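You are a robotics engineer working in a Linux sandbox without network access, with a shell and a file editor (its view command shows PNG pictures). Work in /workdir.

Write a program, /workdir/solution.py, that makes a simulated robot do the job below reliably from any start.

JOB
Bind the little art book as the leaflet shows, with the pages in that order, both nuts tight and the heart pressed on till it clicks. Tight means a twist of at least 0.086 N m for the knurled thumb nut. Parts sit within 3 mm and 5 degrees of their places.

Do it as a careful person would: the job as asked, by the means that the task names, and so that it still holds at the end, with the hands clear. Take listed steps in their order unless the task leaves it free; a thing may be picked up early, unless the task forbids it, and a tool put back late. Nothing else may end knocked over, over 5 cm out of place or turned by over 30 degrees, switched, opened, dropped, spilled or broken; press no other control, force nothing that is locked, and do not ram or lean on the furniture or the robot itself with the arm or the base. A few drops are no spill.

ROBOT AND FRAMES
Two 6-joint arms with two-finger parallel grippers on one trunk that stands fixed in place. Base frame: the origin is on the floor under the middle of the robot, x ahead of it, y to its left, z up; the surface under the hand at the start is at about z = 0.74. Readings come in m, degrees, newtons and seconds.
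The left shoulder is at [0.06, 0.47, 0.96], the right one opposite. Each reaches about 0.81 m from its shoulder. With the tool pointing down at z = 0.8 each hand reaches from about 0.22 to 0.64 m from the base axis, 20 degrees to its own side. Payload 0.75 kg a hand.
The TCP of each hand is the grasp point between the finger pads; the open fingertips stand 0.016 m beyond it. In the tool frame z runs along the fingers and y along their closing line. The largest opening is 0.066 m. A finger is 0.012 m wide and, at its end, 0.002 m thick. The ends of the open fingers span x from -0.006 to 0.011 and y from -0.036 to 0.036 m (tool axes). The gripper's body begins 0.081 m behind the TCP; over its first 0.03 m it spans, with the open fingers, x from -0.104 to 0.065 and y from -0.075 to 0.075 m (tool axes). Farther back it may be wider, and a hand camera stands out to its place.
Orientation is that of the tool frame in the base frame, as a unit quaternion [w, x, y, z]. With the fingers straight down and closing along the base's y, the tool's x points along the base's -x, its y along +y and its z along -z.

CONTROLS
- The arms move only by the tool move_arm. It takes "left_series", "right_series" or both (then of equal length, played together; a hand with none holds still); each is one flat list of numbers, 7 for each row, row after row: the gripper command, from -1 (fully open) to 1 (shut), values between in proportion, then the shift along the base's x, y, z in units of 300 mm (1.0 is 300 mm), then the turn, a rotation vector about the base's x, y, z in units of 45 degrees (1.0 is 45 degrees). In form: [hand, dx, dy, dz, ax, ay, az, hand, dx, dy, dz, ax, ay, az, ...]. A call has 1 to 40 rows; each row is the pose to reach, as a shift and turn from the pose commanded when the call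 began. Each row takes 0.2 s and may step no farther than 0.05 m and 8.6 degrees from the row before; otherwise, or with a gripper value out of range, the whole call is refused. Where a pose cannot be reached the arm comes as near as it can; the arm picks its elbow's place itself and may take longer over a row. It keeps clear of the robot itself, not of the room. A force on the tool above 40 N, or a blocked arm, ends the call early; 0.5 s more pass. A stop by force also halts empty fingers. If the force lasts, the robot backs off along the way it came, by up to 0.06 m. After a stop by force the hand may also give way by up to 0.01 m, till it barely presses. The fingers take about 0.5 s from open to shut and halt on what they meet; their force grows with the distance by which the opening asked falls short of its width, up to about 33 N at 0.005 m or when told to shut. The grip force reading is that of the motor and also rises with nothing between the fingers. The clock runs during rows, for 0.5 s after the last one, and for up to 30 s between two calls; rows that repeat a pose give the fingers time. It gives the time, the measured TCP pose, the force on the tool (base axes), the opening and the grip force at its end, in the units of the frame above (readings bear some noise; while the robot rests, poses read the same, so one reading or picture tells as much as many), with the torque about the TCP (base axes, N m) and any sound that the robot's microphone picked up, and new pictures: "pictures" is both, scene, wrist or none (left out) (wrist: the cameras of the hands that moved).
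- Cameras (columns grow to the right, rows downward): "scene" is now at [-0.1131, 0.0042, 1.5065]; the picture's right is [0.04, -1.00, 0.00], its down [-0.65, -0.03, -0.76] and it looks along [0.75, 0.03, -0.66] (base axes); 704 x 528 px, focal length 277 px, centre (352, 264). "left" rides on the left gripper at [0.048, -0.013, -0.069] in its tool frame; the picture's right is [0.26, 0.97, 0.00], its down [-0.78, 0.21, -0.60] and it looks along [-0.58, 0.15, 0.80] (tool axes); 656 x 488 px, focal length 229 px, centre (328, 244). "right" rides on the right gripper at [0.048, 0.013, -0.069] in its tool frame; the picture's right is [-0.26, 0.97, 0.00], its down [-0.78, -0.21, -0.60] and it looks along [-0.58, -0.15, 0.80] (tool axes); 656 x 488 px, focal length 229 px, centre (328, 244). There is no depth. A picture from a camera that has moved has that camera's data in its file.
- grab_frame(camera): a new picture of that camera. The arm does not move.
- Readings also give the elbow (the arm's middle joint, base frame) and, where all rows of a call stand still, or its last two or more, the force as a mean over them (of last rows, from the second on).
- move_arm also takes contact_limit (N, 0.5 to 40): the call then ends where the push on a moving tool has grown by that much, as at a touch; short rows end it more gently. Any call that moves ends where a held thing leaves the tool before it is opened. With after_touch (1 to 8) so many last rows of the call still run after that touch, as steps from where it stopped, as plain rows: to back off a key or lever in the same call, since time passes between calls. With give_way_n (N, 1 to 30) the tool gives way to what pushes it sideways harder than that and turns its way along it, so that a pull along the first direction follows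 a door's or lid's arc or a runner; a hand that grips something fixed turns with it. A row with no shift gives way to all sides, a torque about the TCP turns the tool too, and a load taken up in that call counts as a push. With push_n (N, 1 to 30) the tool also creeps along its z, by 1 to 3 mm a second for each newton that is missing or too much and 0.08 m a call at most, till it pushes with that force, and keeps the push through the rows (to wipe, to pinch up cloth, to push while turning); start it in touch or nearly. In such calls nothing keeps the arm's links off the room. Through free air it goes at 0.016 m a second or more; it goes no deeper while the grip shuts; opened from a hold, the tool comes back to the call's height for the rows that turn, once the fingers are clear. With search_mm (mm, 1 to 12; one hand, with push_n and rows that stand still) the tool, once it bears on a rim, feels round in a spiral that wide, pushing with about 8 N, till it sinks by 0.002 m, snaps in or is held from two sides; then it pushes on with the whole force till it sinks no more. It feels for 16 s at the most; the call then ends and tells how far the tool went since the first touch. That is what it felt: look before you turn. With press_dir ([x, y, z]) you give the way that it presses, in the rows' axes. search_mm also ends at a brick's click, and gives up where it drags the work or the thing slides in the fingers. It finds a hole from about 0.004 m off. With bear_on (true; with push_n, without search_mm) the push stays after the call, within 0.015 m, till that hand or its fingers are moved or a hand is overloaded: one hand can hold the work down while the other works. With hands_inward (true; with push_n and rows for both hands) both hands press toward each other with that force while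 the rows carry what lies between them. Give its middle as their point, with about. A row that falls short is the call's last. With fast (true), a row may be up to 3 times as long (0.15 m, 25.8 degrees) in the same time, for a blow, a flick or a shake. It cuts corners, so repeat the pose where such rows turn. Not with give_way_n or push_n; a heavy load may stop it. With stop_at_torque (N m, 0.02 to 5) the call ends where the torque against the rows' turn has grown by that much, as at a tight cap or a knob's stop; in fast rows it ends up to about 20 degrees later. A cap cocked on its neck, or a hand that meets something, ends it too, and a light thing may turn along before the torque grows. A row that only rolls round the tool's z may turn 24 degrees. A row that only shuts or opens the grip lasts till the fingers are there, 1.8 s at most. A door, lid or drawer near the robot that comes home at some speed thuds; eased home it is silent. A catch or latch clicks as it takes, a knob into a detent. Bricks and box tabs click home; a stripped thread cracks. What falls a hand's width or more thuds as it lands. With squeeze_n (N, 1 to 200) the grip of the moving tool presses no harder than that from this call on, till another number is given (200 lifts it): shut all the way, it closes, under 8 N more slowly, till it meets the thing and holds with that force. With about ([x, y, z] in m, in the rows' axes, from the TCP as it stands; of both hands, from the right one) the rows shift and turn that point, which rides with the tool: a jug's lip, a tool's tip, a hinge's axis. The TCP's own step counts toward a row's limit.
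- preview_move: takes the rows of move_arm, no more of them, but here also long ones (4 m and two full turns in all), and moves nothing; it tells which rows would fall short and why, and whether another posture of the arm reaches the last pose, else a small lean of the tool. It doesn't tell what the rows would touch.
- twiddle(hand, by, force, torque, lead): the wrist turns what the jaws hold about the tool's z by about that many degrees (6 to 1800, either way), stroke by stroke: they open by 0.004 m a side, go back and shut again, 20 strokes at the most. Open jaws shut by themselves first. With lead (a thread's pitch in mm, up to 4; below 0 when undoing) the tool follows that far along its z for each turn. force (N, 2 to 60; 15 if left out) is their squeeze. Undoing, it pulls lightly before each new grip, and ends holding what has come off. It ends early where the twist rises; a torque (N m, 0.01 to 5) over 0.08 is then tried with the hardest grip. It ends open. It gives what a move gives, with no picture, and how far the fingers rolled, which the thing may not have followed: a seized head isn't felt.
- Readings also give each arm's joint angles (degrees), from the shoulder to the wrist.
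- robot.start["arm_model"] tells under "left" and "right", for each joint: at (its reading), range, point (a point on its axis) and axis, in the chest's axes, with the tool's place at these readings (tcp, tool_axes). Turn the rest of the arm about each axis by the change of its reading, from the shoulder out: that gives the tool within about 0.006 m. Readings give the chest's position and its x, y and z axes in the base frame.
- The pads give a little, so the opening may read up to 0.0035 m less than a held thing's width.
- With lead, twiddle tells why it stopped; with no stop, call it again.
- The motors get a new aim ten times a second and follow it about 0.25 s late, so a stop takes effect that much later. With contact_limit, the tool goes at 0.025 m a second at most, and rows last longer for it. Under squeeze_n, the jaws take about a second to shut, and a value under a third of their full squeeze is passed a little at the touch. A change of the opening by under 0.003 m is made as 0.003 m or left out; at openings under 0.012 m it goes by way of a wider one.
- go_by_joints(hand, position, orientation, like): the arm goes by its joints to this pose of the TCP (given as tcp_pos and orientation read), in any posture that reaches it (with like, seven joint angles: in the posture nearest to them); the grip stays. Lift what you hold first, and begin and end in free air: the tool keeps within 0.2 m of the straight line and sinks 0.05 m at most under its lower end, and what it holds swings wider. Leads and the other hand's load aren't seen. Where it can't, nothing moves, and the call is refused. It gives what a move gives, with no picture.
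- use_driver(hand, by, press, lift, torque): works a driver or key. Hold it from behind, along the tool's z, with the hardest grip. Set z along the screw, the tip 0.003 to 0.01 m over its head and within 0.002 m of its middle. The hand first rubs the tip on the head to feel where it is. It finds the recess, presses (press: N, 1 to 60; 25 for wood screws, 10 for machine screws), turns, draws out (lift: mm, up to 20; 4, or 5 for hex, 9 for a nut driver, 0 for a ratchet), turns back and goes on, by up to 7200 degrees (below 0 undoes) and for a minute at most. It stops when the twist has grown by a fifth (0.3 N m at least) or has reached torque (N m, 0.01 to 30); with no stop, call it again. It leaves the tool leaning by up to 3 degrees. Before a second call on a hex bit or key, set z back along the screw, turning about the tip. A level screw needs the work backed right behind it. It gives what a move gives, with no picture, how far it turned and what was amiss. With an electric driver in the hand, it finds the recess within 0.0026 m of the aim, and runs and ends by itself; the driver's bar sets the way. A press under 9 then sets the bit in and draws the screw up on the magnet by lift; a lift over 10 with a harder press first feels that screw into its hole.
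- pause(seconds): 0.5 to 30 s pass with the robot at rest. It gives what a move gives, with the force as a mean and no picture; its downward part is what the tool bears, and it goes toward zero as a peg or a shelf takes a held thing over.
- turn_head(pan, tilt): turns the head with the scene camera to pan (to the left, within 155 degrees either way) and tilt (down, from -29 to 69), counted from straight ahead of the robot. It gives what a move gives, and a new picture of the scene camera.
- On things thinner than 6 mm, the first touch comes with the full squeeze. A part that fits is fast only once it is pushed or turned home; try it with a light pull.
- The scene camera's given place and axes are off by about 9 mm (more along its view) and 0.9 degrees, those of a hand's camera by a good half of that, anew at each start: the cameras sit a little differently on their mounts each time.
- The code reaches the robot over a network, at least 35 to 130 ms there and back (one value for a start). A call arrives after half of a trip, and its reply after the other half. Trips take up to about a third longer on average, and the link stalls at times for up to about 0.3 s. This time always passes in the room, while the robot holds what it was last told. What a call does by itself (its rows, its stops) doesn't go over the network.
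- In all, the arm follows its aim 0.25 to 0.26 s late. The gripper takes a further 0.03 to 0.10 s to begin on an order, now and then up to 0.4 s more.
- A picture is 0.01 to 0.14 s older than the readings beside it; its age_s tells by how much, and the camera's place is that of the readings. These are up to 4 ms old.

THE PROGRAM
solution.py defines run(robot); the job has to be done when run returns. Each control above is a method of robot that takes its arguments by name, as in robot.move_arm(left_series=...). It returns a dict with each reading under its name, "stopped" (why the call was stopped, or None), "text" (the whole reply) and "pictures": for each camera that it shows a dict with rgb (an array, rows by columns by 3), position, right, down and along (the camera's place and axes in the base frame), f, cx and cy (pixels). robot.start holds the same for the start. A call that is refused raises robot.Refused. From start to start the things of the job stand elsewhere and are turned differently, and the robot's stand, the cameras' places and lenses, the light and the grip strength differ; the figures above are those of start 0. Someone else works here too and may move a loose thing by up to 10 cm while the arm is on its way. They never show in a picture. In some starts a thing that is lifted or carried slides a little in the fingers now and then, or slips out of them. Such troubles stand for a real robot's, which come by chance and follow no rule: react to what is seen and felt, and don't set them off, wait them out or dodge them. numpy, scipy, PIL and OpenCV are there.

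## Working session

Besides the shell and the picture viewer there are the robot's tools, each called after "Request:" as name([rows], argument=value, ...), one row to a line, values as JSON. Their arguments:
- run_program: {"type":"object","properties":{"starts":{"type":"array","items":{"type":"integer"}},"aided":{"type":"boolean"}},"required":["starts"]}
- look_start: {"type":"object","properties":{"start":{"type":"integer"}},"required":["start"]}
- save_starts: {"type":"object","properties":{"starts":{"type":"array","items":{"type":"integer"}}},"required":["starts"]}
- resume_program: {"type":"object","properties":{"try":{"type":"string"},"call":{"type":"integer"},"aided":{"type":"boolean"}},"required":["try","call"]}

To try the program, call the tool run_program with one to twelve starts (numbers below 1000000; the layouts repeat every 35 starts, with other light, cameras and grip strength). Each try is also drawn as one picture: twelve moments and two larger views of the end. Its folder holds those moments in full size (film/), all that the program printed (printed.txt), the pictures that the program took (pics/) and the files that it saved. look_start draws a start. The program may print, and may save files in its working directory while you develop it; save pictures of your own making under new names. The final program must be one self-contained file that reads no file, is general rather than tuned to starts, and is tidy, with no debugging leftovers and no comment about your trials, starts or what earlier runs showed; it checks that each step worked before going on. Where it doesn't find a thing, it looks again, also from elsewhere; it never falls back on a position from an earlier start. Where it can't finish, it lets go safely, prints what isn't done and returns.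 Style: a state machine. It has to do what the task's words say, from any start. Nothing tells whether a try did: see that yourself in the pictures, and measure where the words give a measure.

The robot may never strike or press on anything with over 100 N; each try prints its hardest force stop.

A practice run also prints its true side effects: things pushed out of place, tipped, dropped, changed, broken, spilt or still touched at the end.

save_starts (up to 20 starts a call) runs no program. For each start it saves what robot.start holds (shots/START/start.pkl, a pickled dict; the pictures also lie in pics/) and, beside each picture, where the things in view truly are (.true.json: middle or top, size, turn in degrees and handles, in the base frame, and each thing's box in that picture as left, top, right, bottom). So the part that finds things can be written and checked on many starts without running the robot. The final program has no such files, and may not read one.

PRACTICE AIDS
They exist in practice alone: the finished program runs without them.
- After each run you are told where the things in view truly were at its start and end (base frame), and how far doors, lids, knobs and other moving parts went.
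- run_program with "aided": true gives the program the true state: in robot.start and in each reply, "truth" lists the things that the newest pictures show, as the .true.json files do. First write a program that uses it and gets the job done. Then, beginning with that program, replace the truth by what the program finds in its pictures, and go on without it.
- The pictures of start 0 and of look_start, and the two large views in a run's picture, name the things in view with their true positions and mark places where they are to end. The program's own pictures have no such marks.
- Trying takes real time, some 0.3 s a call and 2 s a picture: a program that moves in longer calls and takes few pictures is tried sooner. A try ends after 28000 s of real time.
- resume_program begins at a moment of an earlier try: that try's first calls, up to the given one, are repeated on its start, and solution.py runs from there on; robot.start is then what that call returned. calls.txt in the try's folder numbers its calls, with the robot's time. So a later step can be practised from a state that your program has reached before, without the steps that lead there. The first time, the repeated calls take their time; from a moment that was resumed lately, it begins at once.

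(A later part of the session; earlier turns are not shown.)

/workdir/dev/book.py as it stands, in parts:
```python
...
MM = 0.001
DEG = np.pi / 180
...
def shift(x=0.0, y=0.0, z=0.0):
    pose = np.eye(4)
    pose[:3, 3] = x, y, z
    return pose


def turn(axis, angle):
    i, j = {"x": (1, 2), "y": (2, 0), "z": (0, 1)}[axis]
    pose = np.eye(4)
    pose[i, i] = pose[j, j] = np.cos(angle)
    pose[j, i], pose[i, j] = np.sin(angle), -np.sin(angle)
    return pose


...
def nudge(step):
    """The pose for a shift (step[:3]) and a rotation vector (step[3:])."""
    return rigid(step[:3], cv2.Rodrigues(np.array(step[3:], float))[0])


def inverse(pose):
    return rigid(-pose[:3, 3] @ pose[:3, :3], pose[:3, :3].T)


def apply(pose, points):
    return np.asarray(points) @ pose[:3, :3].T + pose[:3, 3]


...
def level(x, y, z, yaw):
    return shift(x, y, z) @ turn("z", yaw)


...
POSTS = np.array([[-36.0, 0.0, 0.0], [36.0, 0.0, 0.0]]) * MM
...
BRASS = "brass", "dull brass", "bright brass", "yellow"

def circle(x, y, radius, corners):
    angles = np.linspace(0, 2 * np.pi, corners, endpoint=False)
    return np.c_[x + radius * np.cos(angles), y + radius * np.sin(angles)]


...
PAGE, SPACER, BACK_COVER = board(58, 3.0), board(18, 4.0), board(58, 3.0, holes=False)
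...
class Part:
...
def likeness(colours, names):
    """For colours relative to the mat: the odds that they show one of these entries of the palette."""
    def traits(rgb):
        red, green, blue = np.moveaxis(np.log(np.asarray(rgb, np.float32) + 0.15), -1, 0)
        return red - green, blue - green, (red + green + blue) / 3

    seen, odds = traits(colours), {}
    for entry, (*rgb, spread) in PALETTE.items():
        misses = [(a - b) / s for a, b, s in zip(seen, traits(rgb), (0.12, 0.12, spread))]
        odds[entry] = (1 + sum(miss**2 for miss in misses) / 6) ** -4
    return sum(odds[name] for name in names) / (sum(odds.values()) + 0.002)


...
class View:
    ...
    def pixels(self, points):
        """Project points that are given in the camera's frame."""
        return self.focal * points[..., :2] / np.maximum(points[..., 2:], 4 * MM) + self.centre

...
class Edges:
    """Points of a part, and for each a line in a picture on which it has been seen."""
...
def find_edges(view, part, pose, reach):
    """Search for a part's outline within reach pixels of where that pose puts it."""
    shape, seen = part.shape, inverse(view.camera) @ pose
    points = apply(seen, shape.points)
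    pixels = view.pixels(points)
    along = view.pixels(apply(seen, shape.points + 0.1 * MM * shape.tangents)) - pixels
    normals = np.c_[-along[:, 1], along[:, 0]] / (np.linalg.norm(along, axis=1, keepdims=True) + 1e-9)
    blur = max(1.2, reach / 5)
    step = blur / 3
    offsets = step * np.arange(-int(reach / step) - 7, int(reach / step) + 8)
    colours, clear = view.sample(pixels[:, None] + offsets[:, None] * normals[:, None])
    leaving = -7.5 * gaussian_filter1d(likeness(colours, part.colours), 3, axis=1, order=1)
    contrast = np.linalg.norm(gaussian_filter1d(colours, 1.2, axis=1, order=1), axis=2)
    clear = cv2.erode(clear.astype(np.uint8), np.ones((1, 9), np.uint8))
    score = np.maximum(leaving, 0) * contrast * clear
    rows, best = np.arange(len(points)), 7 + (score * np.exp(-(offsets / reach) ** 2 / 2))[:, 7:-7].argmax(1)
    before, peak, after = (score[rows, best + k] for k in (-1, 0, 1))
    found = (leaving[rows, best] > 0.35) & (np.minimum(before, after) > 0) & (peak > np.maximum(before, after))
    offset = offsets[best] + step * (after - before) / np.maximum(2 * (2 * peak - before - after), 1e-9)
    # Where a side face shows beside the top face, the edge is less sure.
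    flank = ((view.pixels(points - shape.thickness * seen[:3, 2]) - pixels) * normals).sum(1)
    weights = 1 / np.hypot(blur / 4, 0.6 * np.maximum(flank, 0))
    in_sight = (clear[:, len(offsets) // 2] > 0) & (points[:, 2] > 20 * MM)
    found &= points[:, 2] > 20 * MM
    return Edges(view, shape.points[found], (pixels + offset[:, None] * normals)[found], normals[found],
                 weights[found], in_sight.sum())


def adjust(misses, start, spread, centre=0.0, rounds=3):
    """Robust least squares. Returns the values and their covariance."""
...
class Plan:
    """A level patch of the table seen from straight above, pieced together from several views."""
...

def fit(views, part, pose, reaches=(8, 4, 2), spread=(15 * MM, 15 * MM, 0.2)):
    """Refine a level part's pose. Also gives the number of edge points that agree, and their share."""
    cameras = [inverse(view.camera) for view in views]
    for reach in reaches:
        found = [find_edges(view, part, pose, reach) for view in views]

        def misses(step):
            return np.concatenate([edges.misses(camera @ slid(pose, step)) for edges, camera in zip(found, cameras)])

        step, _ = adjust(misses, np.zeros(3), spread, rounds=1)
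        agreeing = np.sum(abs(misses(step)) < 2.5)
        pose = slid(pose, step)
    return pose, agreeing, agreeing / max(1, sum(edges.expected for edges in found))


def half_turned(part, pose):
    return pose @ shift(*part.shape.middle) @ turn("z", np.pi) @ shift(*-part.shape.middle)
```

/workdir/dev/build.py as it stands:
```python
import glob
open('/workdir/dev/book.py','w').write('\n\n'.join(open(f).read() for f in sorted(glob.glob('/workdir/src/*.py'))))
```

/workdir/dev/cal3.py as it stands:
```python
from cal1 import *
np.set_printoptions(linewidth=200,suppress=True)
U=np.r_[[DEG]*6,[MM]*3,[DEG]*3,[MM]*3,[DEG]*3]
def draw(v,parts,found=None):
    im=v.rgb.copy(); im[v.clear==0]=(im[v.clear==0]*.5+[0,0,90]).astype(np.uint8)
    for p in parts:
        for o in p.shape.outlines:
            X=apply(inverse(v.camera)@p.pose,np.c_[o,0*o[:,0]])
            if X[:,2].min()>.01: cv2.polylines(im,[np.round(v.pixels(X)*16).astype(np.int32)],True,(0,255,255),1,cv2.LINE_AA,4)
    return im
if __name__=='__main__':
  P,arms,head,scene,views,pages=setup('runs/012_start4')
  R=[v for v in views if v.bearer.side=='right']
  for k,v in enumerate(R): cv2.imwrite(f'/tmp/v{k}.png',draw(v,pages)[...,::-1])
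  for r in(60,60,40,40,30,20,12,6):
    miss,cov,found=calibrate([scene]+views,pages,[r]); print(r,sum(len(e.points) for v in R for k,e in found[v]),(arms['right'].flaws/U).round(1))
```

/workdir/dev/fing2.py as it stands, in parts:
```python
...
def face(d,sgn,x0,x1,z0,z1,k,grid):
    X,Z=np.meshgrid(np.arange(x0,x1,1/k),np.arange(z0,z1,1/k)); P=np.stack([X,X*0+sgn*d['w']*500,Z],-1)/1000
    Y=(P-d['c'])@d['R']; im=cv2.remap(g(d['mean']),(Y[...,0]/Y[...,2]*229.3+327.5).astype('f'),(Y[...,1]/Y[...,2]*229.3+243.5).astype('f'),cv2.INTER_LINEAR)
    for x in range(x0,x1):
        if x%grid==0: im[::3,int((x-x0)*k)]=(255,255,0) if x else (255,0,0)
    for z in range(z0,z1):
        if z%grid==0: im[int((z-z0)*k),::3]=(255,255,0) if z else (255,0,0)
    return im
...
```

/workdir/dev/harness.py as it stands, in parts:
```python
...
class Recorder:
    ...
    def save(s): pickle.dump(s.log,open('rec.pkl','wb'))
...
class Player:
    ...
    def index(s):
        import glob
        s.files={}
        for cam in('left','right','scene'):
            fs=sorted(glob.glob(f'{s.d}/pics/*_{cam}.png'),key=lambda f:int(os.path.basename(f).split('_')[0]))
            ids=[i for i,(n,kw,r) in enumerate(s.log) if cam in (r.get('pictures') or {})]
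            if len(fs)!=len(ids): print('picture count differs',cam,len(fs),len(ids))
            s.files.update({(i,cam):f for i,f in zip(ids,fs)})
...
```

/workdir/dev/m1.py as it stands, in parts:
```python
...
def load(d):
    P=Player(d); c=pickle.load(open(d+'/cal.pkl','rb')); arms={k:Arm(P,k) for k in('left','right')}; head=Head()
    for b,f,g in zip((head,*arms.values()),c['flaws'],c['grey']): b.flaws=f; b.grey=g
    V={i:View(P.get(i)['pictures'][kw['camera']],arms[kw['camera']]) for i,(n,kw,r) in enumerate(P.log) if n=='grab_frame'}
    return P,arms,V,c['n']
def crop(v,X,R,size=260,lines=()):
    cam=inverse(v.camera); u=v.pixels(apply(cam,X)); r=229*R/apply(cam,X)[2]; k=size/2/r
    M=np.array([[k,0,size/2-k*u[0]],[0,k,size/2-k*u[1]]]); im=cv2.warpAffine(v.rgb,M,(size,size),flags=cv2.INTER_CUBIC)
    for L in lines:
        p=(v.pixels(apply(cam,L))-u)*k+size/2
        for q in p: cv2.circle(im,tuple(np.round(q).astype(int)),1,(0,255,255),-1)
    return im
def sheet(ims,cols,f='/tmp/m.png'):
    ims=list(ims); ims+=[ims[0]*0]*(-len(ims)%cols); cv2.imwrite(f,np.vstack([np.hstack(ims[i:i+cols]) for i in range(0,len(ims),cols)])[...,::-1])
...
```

View /tmp/m.png

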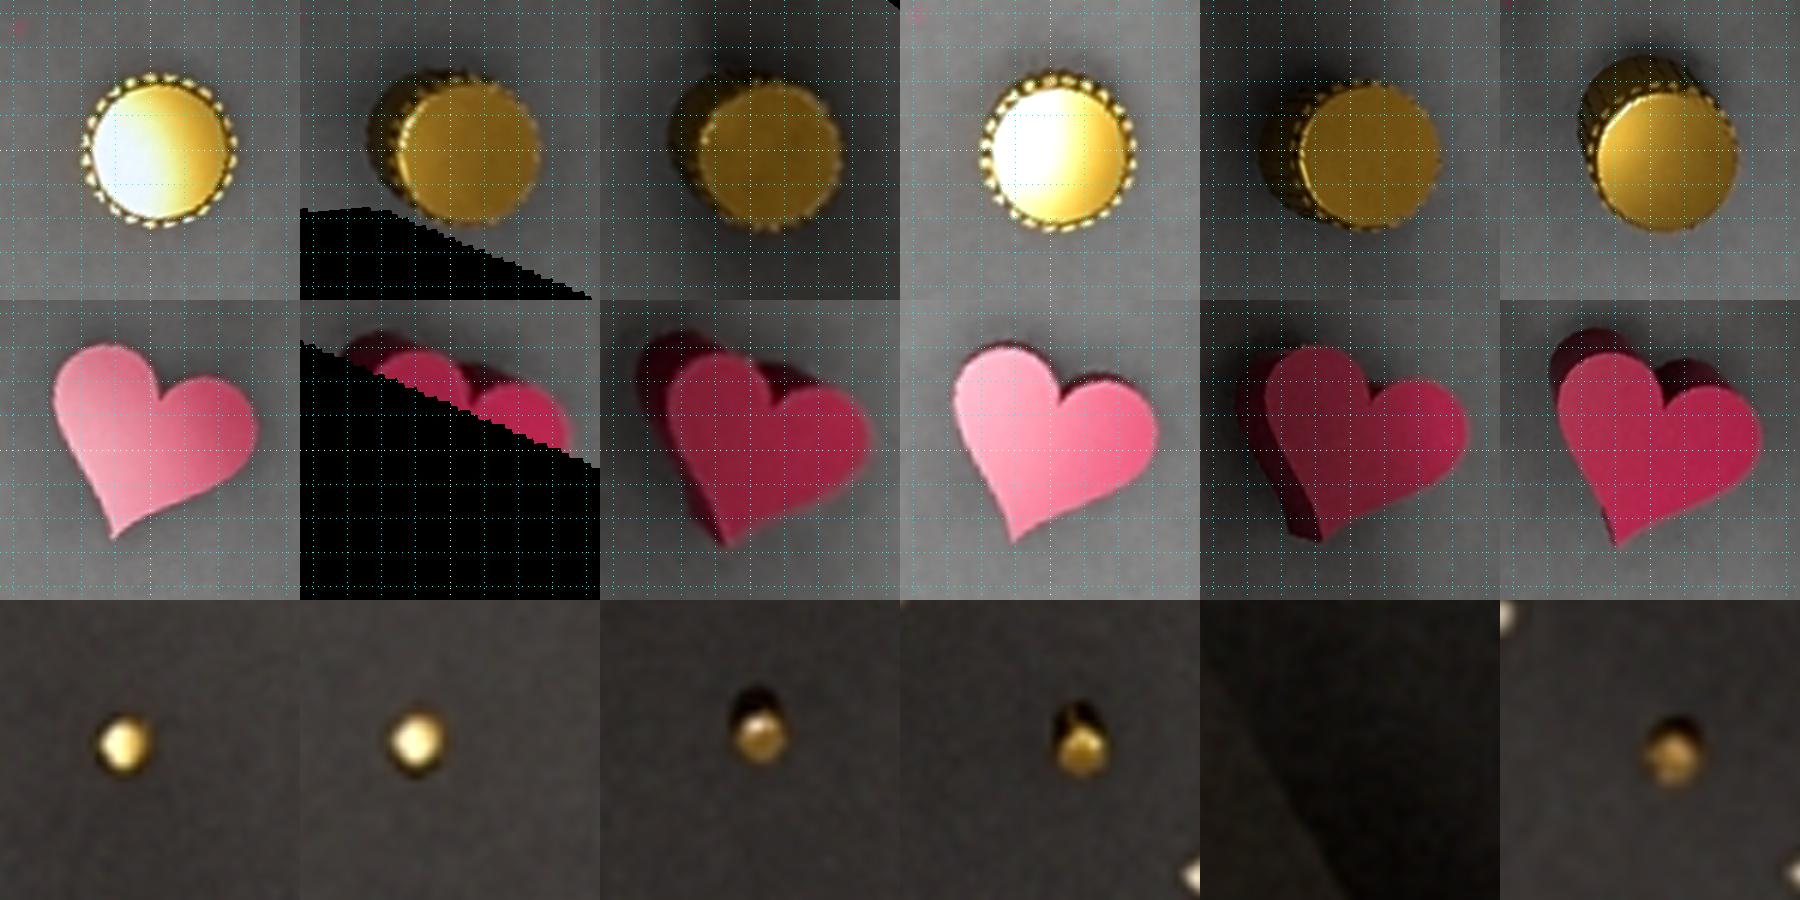

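```bash
cd /workdir && cat > dev/m3.py <<'E'
from m1 import *
P,arms,V,n=load('runs/013_start14'); C=[v for i,v in V.items() if i>=n]
# heart outline at z
for z in(.754,.755,.756,.757,.758):
    cs=[]
    for k in(7,9,10,11,12):
        p=Plan([C[k]],(.54,.065),(.59,.117),z,.0002); c=p.colours; m=((c[...,0]>.85)&(c[...,0]>1.25*c[...,1])).astype(np.uint8); M=cv2.moments(m); cs.append((M['m10']/M['m00']*.2,M['m01']/M['m00']*.2,M['m00']*.04))
    print(z,np.array(cs)[[0,2,4]].ravel())
z=.756; p=Plan([C[7]],(.54,.065),(.59,.117),z,.0001); c=p.colours; r=c[...,0]-c[...,1]*1.08; m=(r>.33).astype(np.uint8); m=cv2.morphologyEx(m,cv2.MORPH_CLOSE,np.ones((9,9)))
ct=max(cv2.findContours(m,0,1)[0],key=len)[:,0]*.1; M=cv2.moments(m); cen=np.array([M['m10'],M['m01']])/M['m00']*.1; ct-=cen
from scipy.spatial import cKDTree
def rot(a): return np.array([[np.cos(a),-np.sin(a)],[np.sin(a),np.cos(a)]])
def asym(a): q=ct@rot(a); return cKDTree(q).query(q*[-1,1])[0].mean()
tip=ct[np.linalg.norm(ct,axis=1).argmax()]; A=np.radians(np.arange(0,360,.25)); A=[a for a in A if (tip@rot(a))[1]<-14]; a=min(A,key=asym); q=ct@rot(a); print(np.degrees(a),asym(a),q.min(0),q.max(0),cen)
im=np.zeros((800,800,3),np.uint8)
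t=np.linspace(0,2*np.pi,200); H=np.c_[16*np.sin(t)**3,13*np.cos(t)-5*np.cos(2*t)-2*np.cos(3*t)-np.cos(4*t)]*30/32; H[:,1]+=q[:,1].max()-H[:,1].max(); print('classic origin at',q[:,1].max()-11.92*30/32)
for Q,col in((q,(255,255,255)),(q*[-1,1],(0,255,0)),(H,(0,0,255))): cv2.polylines(im,[np.round(Q*[20,-20]+400).astype(np.int32)],True,col,1)
for k in range(-15,16,5): im[400+20*k,::8]=90; im[::8,400+20*k]=90
pc=[crop(v,X,.03,400) for v,X in((C[21],np.array([.43,.067,.78])),)]
cv2.imwrite('/tmp/h.png',im)
np.save('/tmp/heart.npy',q)
ims=[]
from cal3 import draw
p=Part('c',BACK_COVER,('dark',)); pose=level(.446,.081,.749,142*DEG)@shift(y=.02)
for k in(21,22,23,24,25,26,27,7):
    for x in(-.036,.036):
        X=apply(pose,[x,0,.04]); u=C[k].pixels(apply(inverse(C[k].camera),X))
        if 20<u[0]<630 and 20<u[1]<460 and C[k].clear[int(u[1]),int(u[0])]: ims.append(crop(C[k],X,.025,400))
sheet(ims[:8],4,'/tmp/p.png')
E
python3 dev/m3.py; python3 -c "
import cv2,numpy as np
a=cv2.imread('/tmp/h.png');b=cv2.imread('/tmp/p.png');cv2.imwrite('/tmp/m.png',cv2.resize(np.hstack([a,cv2.resize(b,(1600,800))]),None,fx=.75,fy=.75,interpolation=cv2.INTER_AREA))"
```

```text
0.754 [ 24.79  28.59 577.52  24.85  28.05 584.96  25.46  26.89 566.2 ]
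0.755 [ 24.75  28.57 570.2   24.83  28.27 578.2   25.19  27.4  557.12]
0.756 [ 24.7   28.57 563.    24.79  28.48 571.32  24.91  27.91 548.16]
0.757 [ 24.66  28.54 555.68  24.75  28.68 564.44  24.65  28.42 539.88]
0.758 [ 24.63  28.53 548.88  24.71  28.89 557.2   24.37  28.94 530.8 ]
227.25 1.591234160954174 [-13.4  -15.79] [14.64 13.39] [24.87 28.6 ]
classic origin at 2.2148015936852197
```

View /tmp/m.png

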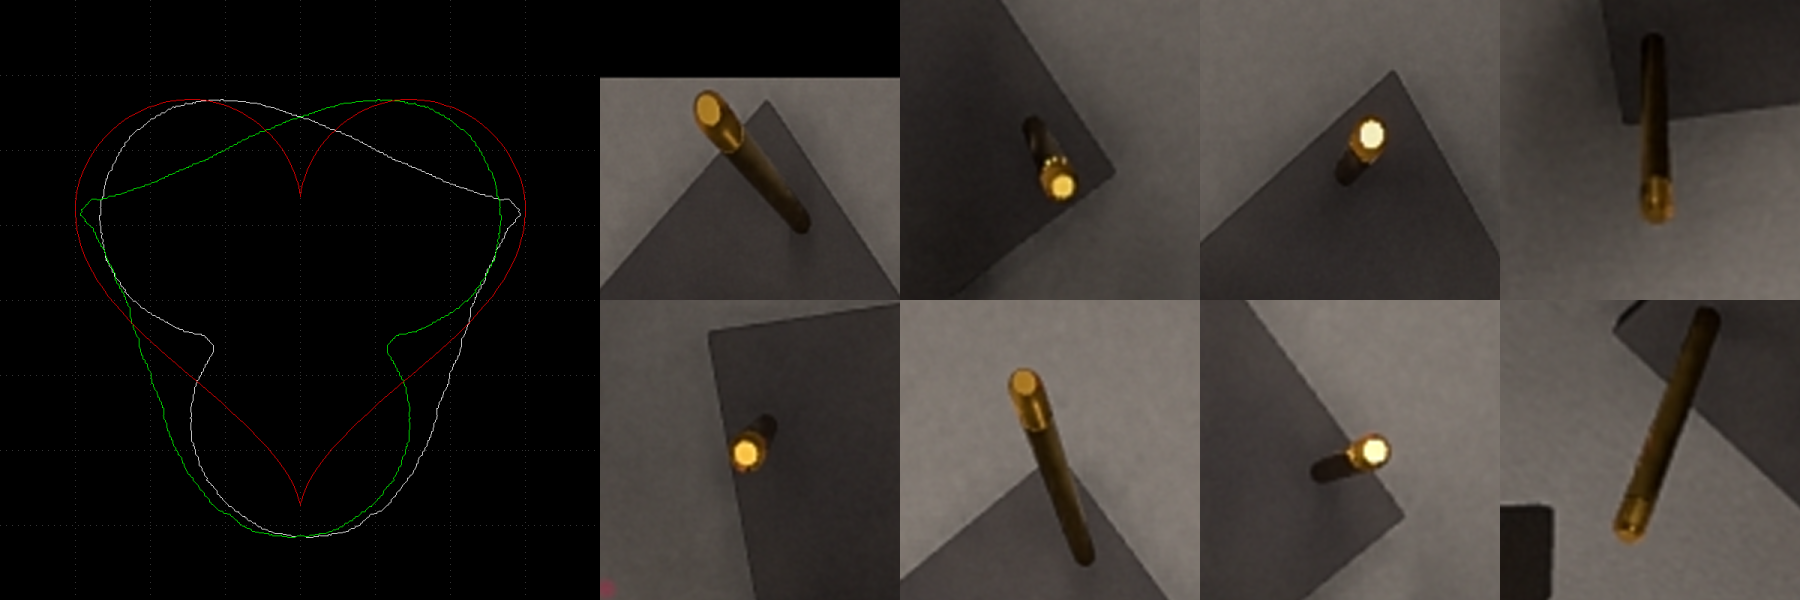

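```bash
cd /workdir && sed -i 's/A=\[a for a in A if (tip@rot(a))\[1\]<-14\]; a=min(A,key=asym)/a=min(A,key=lambda a:asym(a)+((ct@rot(a))[:,1].min()>-14))/; s/^z=.756; p=/z=.757; p=/' dev/m3.py && python3 dev/m3.py | tail -2 && python3 - <<'E'
import numpy as np
q=np.load('/tmp/heart.npy'); q=np.c_[abs(q[:,0]),q[:,1]]
a=np.degrees(np.arctan2(q[:,0],-q[:,1])); r=np.hypot(*q.T)
print([(round(float(np.median(r[abs(a-t)<2])*np.sin(np.radians(t))),1),round(float(-np.median(r[abs(a-t)<2])*np.cos(np.radians(t))),1)) for t in (1,6,15,30,50,70,85,98,110,122,134,146,156,166,174,179)])
E
```

```text
341.25 0.12833695833135814 [-15.26 -15.68] [15.14 10.67] [24.83 28.58]
classic origin at -0.5007422545692943
[(0.3, -15.5), (1.5, -14.1), (3.2, -12.1), (5.6, -9.8), (8.6, -7.2), (11.7, -4.2), (13.9, -1.2), (15.1, 2.1), (14.7, 5.3), (13.0, 8.1), (10.3, 9.9), (7.1, 10.6), (4.5, 10.0), (2.1, 8.5), (0.7, 7.0), (0.1, 6.6)]
```

View /tmp/h.png

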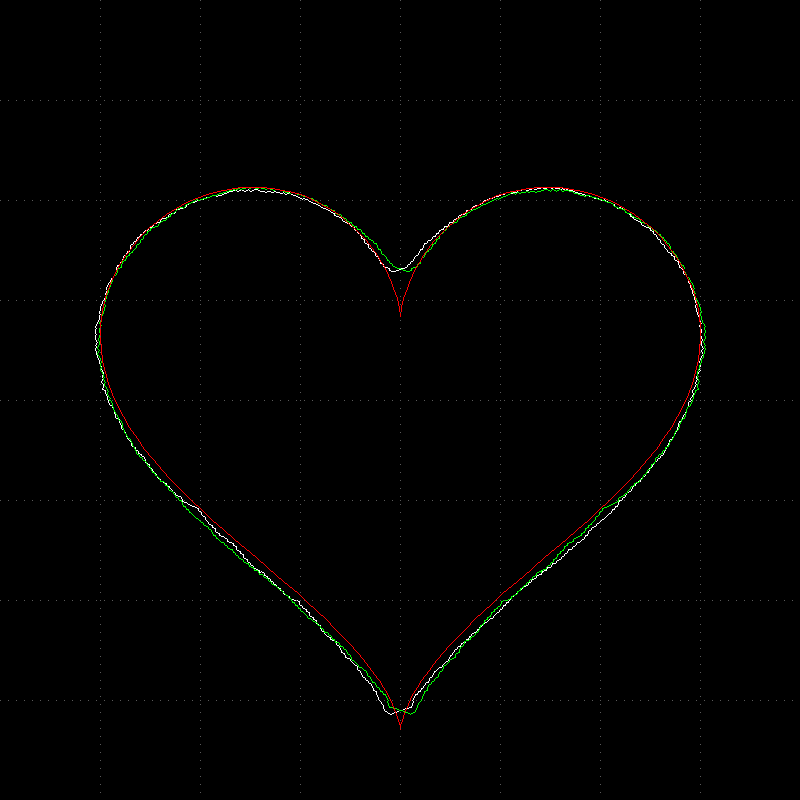

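```bash
cd /workdir && python3 - <<'E'
p='/workdir/src/b_parts.py'; s=open(p).read()
a=s.index('def circle')
s=s[:a]+'''def circle(x, radius, corners):
    angles = np.linspace(0, 2 * np.pi, corners, endpoint=False)
    return np.c_[x + radius * np.cos(angles), radius * np.sin(angles)]


class Shape:
    """A flat part, from the outlines of its top face in mm; its frame lies in that face.
    A board is seen by its top face, a chunky part by its whole silhouette."""

    def __init__(self, rim, thickness, holes=(), symmetry=1, chunky=False):
        self.thickness, self.symmetry, self.chunky = thickness * MM, symmetry, chunky
        self.outlines = [np.array(rim) * MM] + [hole[::-1] * MM for hole in holes]
        self.middle = np.r_[(self.outlines[0].min(0) + self.outlines[0].max(0)) / 2, 0]
        self.size = np.ptp(self.outlines[0], axis=0)
        points, tangents = [], []
        for outline in self.outlines:
            for start, side in zip(outline, np.roll(outline, -1, axis=0) - outline):
                count = int(np.linalg.norm(side) / (4.5 * MM)) + 1
                points += [np.r_[start + side * (k + 0.5) / count, 0] for k in range(count)]
                tangents += [np.r_[side / np.linalg.norm(side), 0]] * count
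        self.points, self.tangents = np.array(points), np.array(tangents)

    def contour(self, eye):
        """Points of the outline as seen from eye, their tangents, and the depth of the side face below them."""
        if not self.chunky:
            return self.points, self.tangents, self.thickness
        facing = (np.cross(self.tangents, [0, 0, 1]) * (eye - self.points)).sum(1) > 0
        return self.points - np.outer(facing, [0, 0, self.thickness]), self.tangents, 0.0


class Pins:
    """Upright round pins, with their tips in the plane of the frame."""

    def __init__(self, tips, radius, length):
        self.tips, self.radius, self.length = tips, radius, length

    def contour(self, eye):
        points, tangents = [], []
        for tip in self.tips:
            bearing = np.arctan2(*(tip - eye)[1::-1])
            for angle in np.linspace(-90, 90, 9) * DEG:
                rim = shift(*tip) @ turn("z", bearing + angle) @ shift(self.radius, 0, -0.6 * MM)
                points, tangents = points + [rim[:3, 3]], tangents + [rim[:3, 1]]
                for depth in np.linspace(0, self.length, 7)[1:] if abs(angle) > 89 * DEG else ():
                    points, tangents = points + [rim[:3, 3] - [0, 0, depth]], tangents + [[0, 0, -np.sign(angle)]]
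        return np.array(points), np.array(tangents), 0.0


def board(width, thickness, holes=True):
    """A board's origin is between its two holes, with x along the spine and y toward it."""
    rim = [[-55, 9 - width], [55, 9 - width], [55, 9], [-55, 9]]
    return Shape(rim, thickness, [circle(x, 3.2, 8) for x in (-36, 36) if holes], 2 if width == 18 else 1)


def heart_outline():
    t = -np.radians(np.r_[15:165:10, 180, 205:355:10])
    return np.c_[16 * np.sin(t) ** 3, 13 * np.cos(t) - 5 * np.cos(2 * t) - 2 * np.cos(3 * t) - np.cos(4 * t)] * 30 / 32


PAGE, SPACER, BACK_COVER = board(58, 3.0), board(18, 4.0), board(58, 3.0, holes=False)
NUT = Shape(circle(0, 11.0, 32), 12.0, symmetry=360, chunky=True)
HEART = Shape(heart_outline(), 11.0, chunky=True)


@dataclass(eq=False)
class Part:
    name: str
    shape: Shape
    colours: tuple
    pose: np.ndarray = None
'''
open(p,'w').write(s)
p='/workdir/src/c_vision.py'; s=open(p).read()
s=s.replace('''    """For colours relative to the mat: the odds that they show one of these entries of the palette."""
''','''    """For colours relative to the mat: the odds that they show one of these entries of the palette.
    White and dark parts differ from the mat in brightness alone; for them it is a measure that
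    rises by about 1 at their edge, in light and shade alike."""
    if names == ("white",):
        return np.log(np.clip(colours.min(-1), 0.55, 2.5)) / 0.9
    if names == ("dark",):
        return -np.log(np.clip(colours.max(-1), 0.2, 1.15)) / 0.45

''')
s=s.replace('''    shape, seen = part.shape, inverse(view.camera) @ pose
    points = apply(seen, shape.points)
    pixels = view.pixels(points)
    along = view.pixels(apply(seen, shape.points + 0.1 * MM * shape.tangents)) - pixels
''','''    seen = inverse(view.camera) @ pose
    outline, tangents, depth = part.shape.contour(inverse(seen)[:3, 3])
    points = apply(seen, outline)
    pixels = view.pixels(points)
    along = view.pixels(apply(seen, outline + 0.1 * MM * tangents)) - pixels
''')
s=s.replace("points - shape.thickness * seen[:3, 2]","points - depth * seen[:3, 2]").replace("Edges(view, shape.points[found]","Edges(view, outline[found]")
a=s.index('def fit(views'); b=s.index('def half_turned')
s=s[:a]+'''def fit(views, part, guess, spread, reaches=(8, 4, 2)):
    """Refine a part's pose; spread tells how far off the guess may be, along and about the part's
    axes. Also gives the number of edge points that agree, and their share of those in sight."""
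    cameras, step = [inverse(view.camera) for view in views], np.zeros(6)
    for reach in reaches:
        found = [find_edges(view, part, guess @ nudge(step), reach) for view in views]

        def misses(trial):
            pose = guess @ nudge(trial)
            return np.concatenate([edges.misses(camera @ pose) for edges, camera in zip(found, cameras)])

        step, _ = adjust(misses, step, spread, rounds=2)
    agreeing = np.sum(abs(misses(step)) < 2.5)
    return guess @ nudge(step), agreeing, agreeing / max(1, sum(edges.expected for edges in found))


'''+s[b:]
open(p,'w').write(s)
E
python3 dev/build.py; cat > dev/m4.py <<'E'
from m1 import *
import book
P,arms,V,n=load('runs/013_start14'); C=[v for i,v in V.items() if i>=n]; A=list(V.values())
SP=np.r_[[5*MM]*3,[.1]*3]
def show(name,views,part,g,sp=SP,reaches=(6,4,2,2)):
    pose,k,sh=fit(views,part,g,sp,reaches); m=np.concatenate([find_edges(v,part,pose,2).misses(inverse(v.camera)@pose) for v in views])
    print(name,(pose[:3,3]*1000).round(2),(Rotation.from_matrix(pose[:3,:3]).as_euler('xyz')/DEG).round(2),k,round(sh,2),'mean',m.mean().round(2),'mad',np.median(abs(m)).round(2)); return pose
def ov(v,part,pose,R,X=None):
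    e=find_edges(v,part,pose,2); X=apply(pose,[0,0,0] if X is None else X); im=crop(v,X,R,300); cam=inverse(v.camera); u=v.pixels(apply(cam,X)); k=150/(229*R/apply(cam,X)[2])
    for q in (v.pixels(apply(cam@pose,part.shape.contour(inverse(cam@pose)[:3,3])[0]))-u)*k+150: cv2.circle(im,tuple(np.round(q).astype(int)),1,(0,255,255),-1)
    for q in (e.pixels-u)*k+150: cv2.circle(im,tuple(np.round(q).astype(int)),1,(255,0,0),-1)
    return im
if __name__=='__main__':
  ims=[]
  for r,h in((10.5,11),(11,11),(11,12),(11,13),(11.5,12)):
    nut=Part('n',Shape(circle(0,r,32),h,chunky=True),BRASS); pn=show(f'nut {r} {h}',C[:7],nut,level(.573,.176,.758,0))
  nut=Part('n',NUT,BRASS); pn=show('nut',C[:7],nut,level(.573,.176,.758,0)); ims+=[ov(C[k],nut,pn,.018) for k in(0,1,2,4,5,6)]
  for h in(9,10,11,12):
    ht=Part('h',Shape(heart_outline(),h,chunky=True),('crimson','maroon','pink')); ph=show(f'heart {h}',C[7:14],ht,level(.565,.0935,.757,19*DEG))
  ht.shape=HEART; ph=show('heart',C[7:14],ht,level(.565,.0935,.757,19*DEG)); ims+=[ov(C[k],ht,ph,.024) for k in(7,8,9,11,12,13)]
  bc=Part('c',BACK_COVER,('dark',)); pb=show('back',C[21:],bc,level(.446,.083,.749,142*DEG)@shift(y=.02))
  for r in(1.9,2,2.2):
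    po=Part('p',Pins(POSTS,r*MM,.02),BRASS); pp=show(f'posts {r}',C[21:],po,pb@shift(z=.058),np.r_[[3*MM]*3,1e-4,1e-4,.05])
  po.shape.radius=.002
  for k in range(21,28): show(' single',[C[k]],po,pp@nudge([.001,-.001,0,0,0,.01]),np.r_[[3*MM]*2,.2*MM,1e-4,1e-4,.05])
  ims+=[ov(C[k],po,pp,.015,POSTS[j]) for k,j in((21,0),(22,1),(24,0),(24,1),(25,1),(26,0))]
  show('front',C[14:21],Part('f',PAGE,('dark',)),level(.567,-.086,.756,-90*DEG))
  show('pink',C[14:21],Part('f',PAGE,('pink',)),level(.467,-.086,.756,-88*DEG))
  for x in(.446,.492,.538): show('spacer',C[14:21],Part('f',SPACER,('white',)),level(x,-.231,.757,-90*DEG))
  sheet(ims,6)
E
python3 dev/m4.py
```

```text
nut 10.5 11 [573.21 175.7  757.2 ] [-3.98 -3.85  2.22] 141 0.63 mean 0.22 mad 1.25
nut 11 11 [573.16 175.83 757.32] [-5.61 -4.13  7.46] 133 0.6 mean 2.06 mad 2.32
nut 11 12 [573.03 175.87 757.47] [-7.78 -3.84 21.92] 30 0.13 mean 2.22 mad 2.46
nut 11 13 [573.01 175.96 757.8 ] [-8.38 -4.71 17.54] 65 0.29 mean 2.71 mad 2.85
nut 11.5 12 [572.59 176.15 756.44] [-12.66 -12.5    8.88] 110 0.5 mean 3.19 mad 3.05
nut [573.03 175.87 757.47] [-7.78 -3.84 21.92] 30 0.13 mean 2.22 mad 2.46
heart 9 [564.6   92.79 757.38] [ -5.09   1.19 -16.28] 61 0.35 mean -0.84 mad 1.46
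heart 10 [563.9   91.53 755.56] [  9.63 -19.06  -3.21] 33 0.19 mean -0.45 mad 2.46
heart 11 [564.67  91.38 754.65] [ 11.06 -18.45  -2.22] 34 0.19 mean 0.36 mad 1.76
heart 12 [564.23  90.97 755.64] [ 14.55 -11.22  -5.13] 36 0.2 mean 0.43 mad 1.79
heart [564.67  91.38 754.65] [ 11.06 -18.45  -2.22] 34 0.19 mean 0.36 mad 1.76
back [433.23  66.87 752.25] [  0.01   0.08 141.94] 426 0.9 mean -0.15 mad 0.44
posts 1.9 [433.21  66.89 808.46] [  0.01   0.08 141.9 ] 125 0.5 mean -1.15 mad 1.58
posts 2 [433.25  66.87 808.18] [  0.01   0.08 141.86] 134 0.53 mean -0.97 mad 1.35
posts 2.2 [433.31  66.8  807.73] [  0.01   0.08 141.78] 160 0.63 mean -0.19 mad 1.19
 single [433.45  67.01 808.07] [  0.01   0.08 142.11] 19 0.45 mean -0.5 mad 0.83
 single [433.17  67.48 807.77] [  0.01   0.08 141.82] 12 0.57 mean -1.41 mad 1.02
 single [433.17  66.96 807.88] [  0.01   0.08 141.86] 30 0.71 mean -0.11 mad 0.81
 single [433.2   67.05 807.98] [  0.01   0.08 141.57] 26 0.62 mean -0.95 mad 1.27
 single [433.61  66.78 807.77] [  0.01   0.08 141.56] 33 0.79 mean -0.42 mad 1.11
 single [433.25  66.56 807.86] [  0.01   0.08 142.16] 29 0.69 mean -0.54 mad 0.94
 single [433.67  67.13 807.77] [  0.01   0.08 142.73] 15 0.71 mean -1.1 mad 1.43
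front [565.59 -86.41 756.47] [  0.26   0.25 -90.41] 328 0.65 mean -0.52 mad 1.0
pink [465.66 -85.05 755.75] [ -0.33   0.12 -88.4 ] 374 0.9 mean -0.2 mad 0.55
spacer [ 444.63 -230.49  757.68] [ -0.83   0.19 -90.49] 310 0.93 mean -0.04 mad 0.36
spacer [ 490.57 -230.94  756.95] [ -1.9   -0.02 -90.41] 380 0.92 mean -0.19 mad 0.47
spacer [ 536.59 -231.26  756.73] [  0.72   0.07 -90.38] 372 0.94 mean -0.11 mad 0.37
```

View /tmp/m.png

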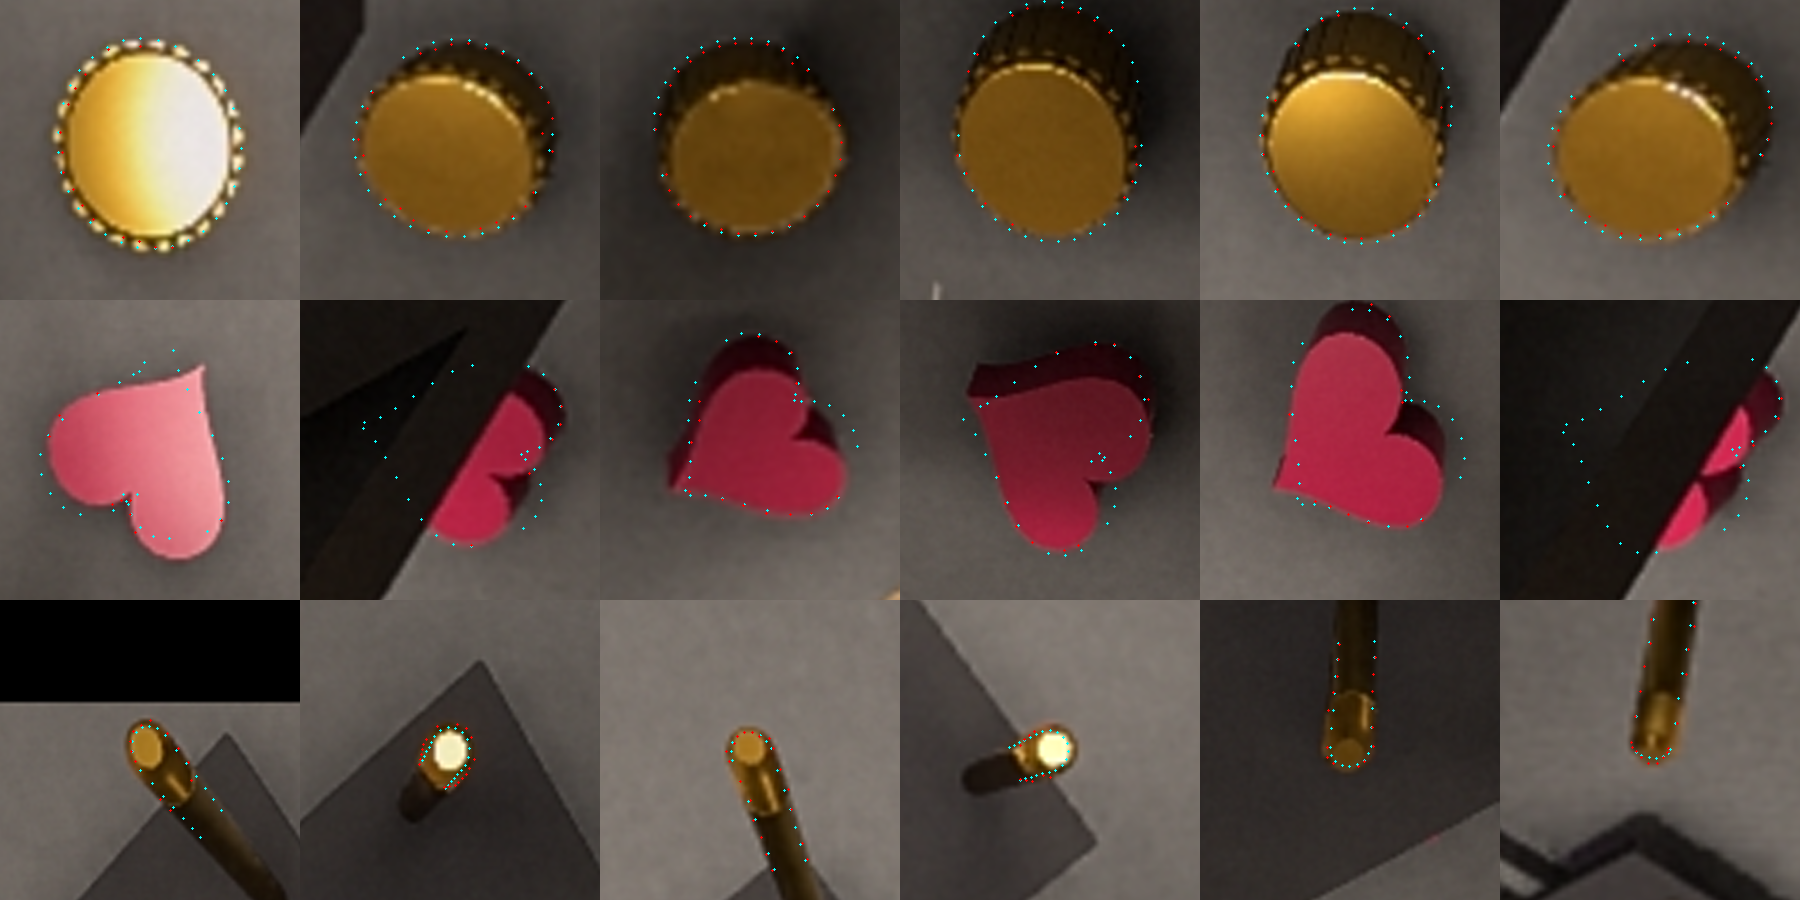

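```bash
cd /workdir && cat > dev/m5.py <<'E'
from m4 import *
ims=[]
SN=np.r_[[5*MM]*3,.1,.1,1e-4]
for r,h in((10.2,11),(10.4,10),(10.4,11),(10.4,12),(10.6,10),(10.6,11)):
    nut=Part('n',Shape(circle(0,r,32),h,chunky=True),BRASS); pn=show(f'nut {r} {h}',C[:7],nut,level(.573,.176,.757,0),SN)
for h in(9,10,11,12):
    ht=Part('h',Shape(heart_outline(),h,chunky=True),('crimson','maroon','pink')); ph=show(f'heart {h}',C[7:14],ht,level(.565,.0935,.757,-19*DEG))
ht.shape=HEART; ims+=[ov(C[k],ht,ph,.024) for k in(7,9,11,12)]
pb=level(.43323,.06687,.807,141.9*DEG)
for r in(2.3,2.4,2.5,2.6):
  for L in(.005,.02):
    po=Part('p',Pins(POSTS,r*MM,L),BRASS); pp=show(f'posts {r} {L}',C[21:],po,pb,np.r_[[3*MM]*3,1e-4,1e-4,.05])
# hole radius, rim bias
for name,col,g,sh in(('pink',('pink',),level(.46566,-.08505,.756,-88.4*DEG),PAGE),('spacer',('white',),level(.49057,-.23094,.757,-90.4*DEG),SPACER),('front',('dark',),level(.5656,-.0864,.756,-90.4*DEG),PAGE)):
    p=Part(name,sh,col); pose=show(name,A,p,g,np.r_[[2*MM]*3,.01,.01,.02]); H=[];R=[]
    for v in C[14:21]:
        e=find_edges(v,p,pose,2); s=inverse(v.camera)@pose; m=-e.misses(s)/e.weights*apply(s,e.points)[:,2]/229*1000; hole=(abs(abs(e.points[:,0])-.036)<.004)&(abs(e.points[:,1])<.004); g_=e.weights>2.5
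        H+=list(m[hole&g_]); R+=list(m[~hole&g_])
    print('  hole r',3.2*np.cos(np.pi/8)-np.median(H),len(H),'rim out',np.median(R))
    ims+=[ov(C[k],p,pose,.016,[.036,0,0]) for k in(14,17,18,20)]
sheet(ims,4)
E
python3 dev/m5.py
```

```text
nut 10.2 11 [573.49 175.76 758.54] [0.65 3.24 0.02] 134 0.6 mean -0.38 mad 1.16
nut 10.4 10 [573.34 175.79 757.62] [-0.88 -0.15  0.  ] 131 0.58 mean -0.36 mad 1.24
nut 10.4 11 [573.38 175.75 757.66] [-2.39 -0.86  0.02] 141 0.63 mean 0.04 mad 1.14
nut 10.4 12 [573.33 175.71 757.34] [-4.35 -4.16  0.16] 142 0.63 mean 0.2 mad 1.12
nut 10.6 10 [573.14 175.72 757.15] [-2.98 -3.56  0.09] 137 0.61 mean 0.05 mad 1.11
nut 10.6 11 [573.19 175.63 756.9 ] [-4.22 -5.55  0.2 ] 140 0.62 mean 0.28 mad 1.07
heart 9 [564.44  92.86 756.77] [ -0.59  -0.98 -18.77] 105 0.59 mean -0.46 mad 0.92
heart 10 [564.48  92.87 756.9 ] [ -1.    -0.78 -18.98] 114 0.64 mean -0.19 mad 0.78
heart 11 [564.5   92.92 756.96] [ -2.02  -2.61 -19.1 ] 99 0.56 mean 0.42 mad 0.94
heart 12 [564.51  93.09 756.95] [ -4.77  -3.21 -19.04] 90 0.51 mean 0.75 mad 0.93
posts 2.3 0.005 [433.31  66.75 807.48] [  0.    -0.   141.83] 164 0.65 mean -0.05 mad 1.1
posts 2.3 0.02 [433.36  66.79 807.5 ] [ -0.    -0.   141.77] 164 0.65 mean 0.35 mad 1.16
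posts 2.4 0.005 [433.36  66.77 807.28] [  0.    -0.   141.83] 172 0.68 mean 0.37 mad 1.21
posts 2.4 0.02 [433.35  66.8  807.28] [ -0.    -0.   141.81] 154 0.61 mean 0.9 mad 1.34
posts 2.5 0.005 [433.4   66.77 806.95] [  0.    -0.   141.83] 165 0.65 mean 0.82 mad 1.26
posts 2.5 0.02 [433.37  66.8  807.03] [  0.    -0.   141.79] 128 0.51 mean 1.21 mad 1.41
posts 2.6 0.005 [433.45  66.75 806.7 ] [  0.    -0.   141.82] 143 0.57 mean 1.14 mad 1.4
posts 2.6 0.02 [433.42  66.81 806.81] [  0.    -0.   141.85] 108 0.43 mean 1.51 mad 1.71
pink [465.65 -85.07 756.03] [ -0.03   0.01 -88.42] 1663 0.9 mean -0.25 mad 0.45
  hole r 3.001109283267349 41 rim out 0.017718194767517494
spacer [ 490.5  -230.94  757.16] [  0.66   0.1  -90.42] 988 0.87 mean -0.16 mad 0.33
  hole r 2.9859597231348096 44 rim out 0.04954369249251993
front [565.27 -86.51 756.95] [  1.25  -0.19 -90.63] 1173 0.58 mean -0.54 mad 0.92
  hole r nan 0 rim out -0.020228249966457678
numpy/_core/fromnumeric.py:3860: RuntimeWarning: Mean of empty slice.
  return _methods._mean(a, axis=axis, dtype=dtype,
numpy/_core/_methods.py:144: RuntimeWarning: invalid value encountered in scalar divide
  ret = ret.dtype.type(ret / rcount)
```

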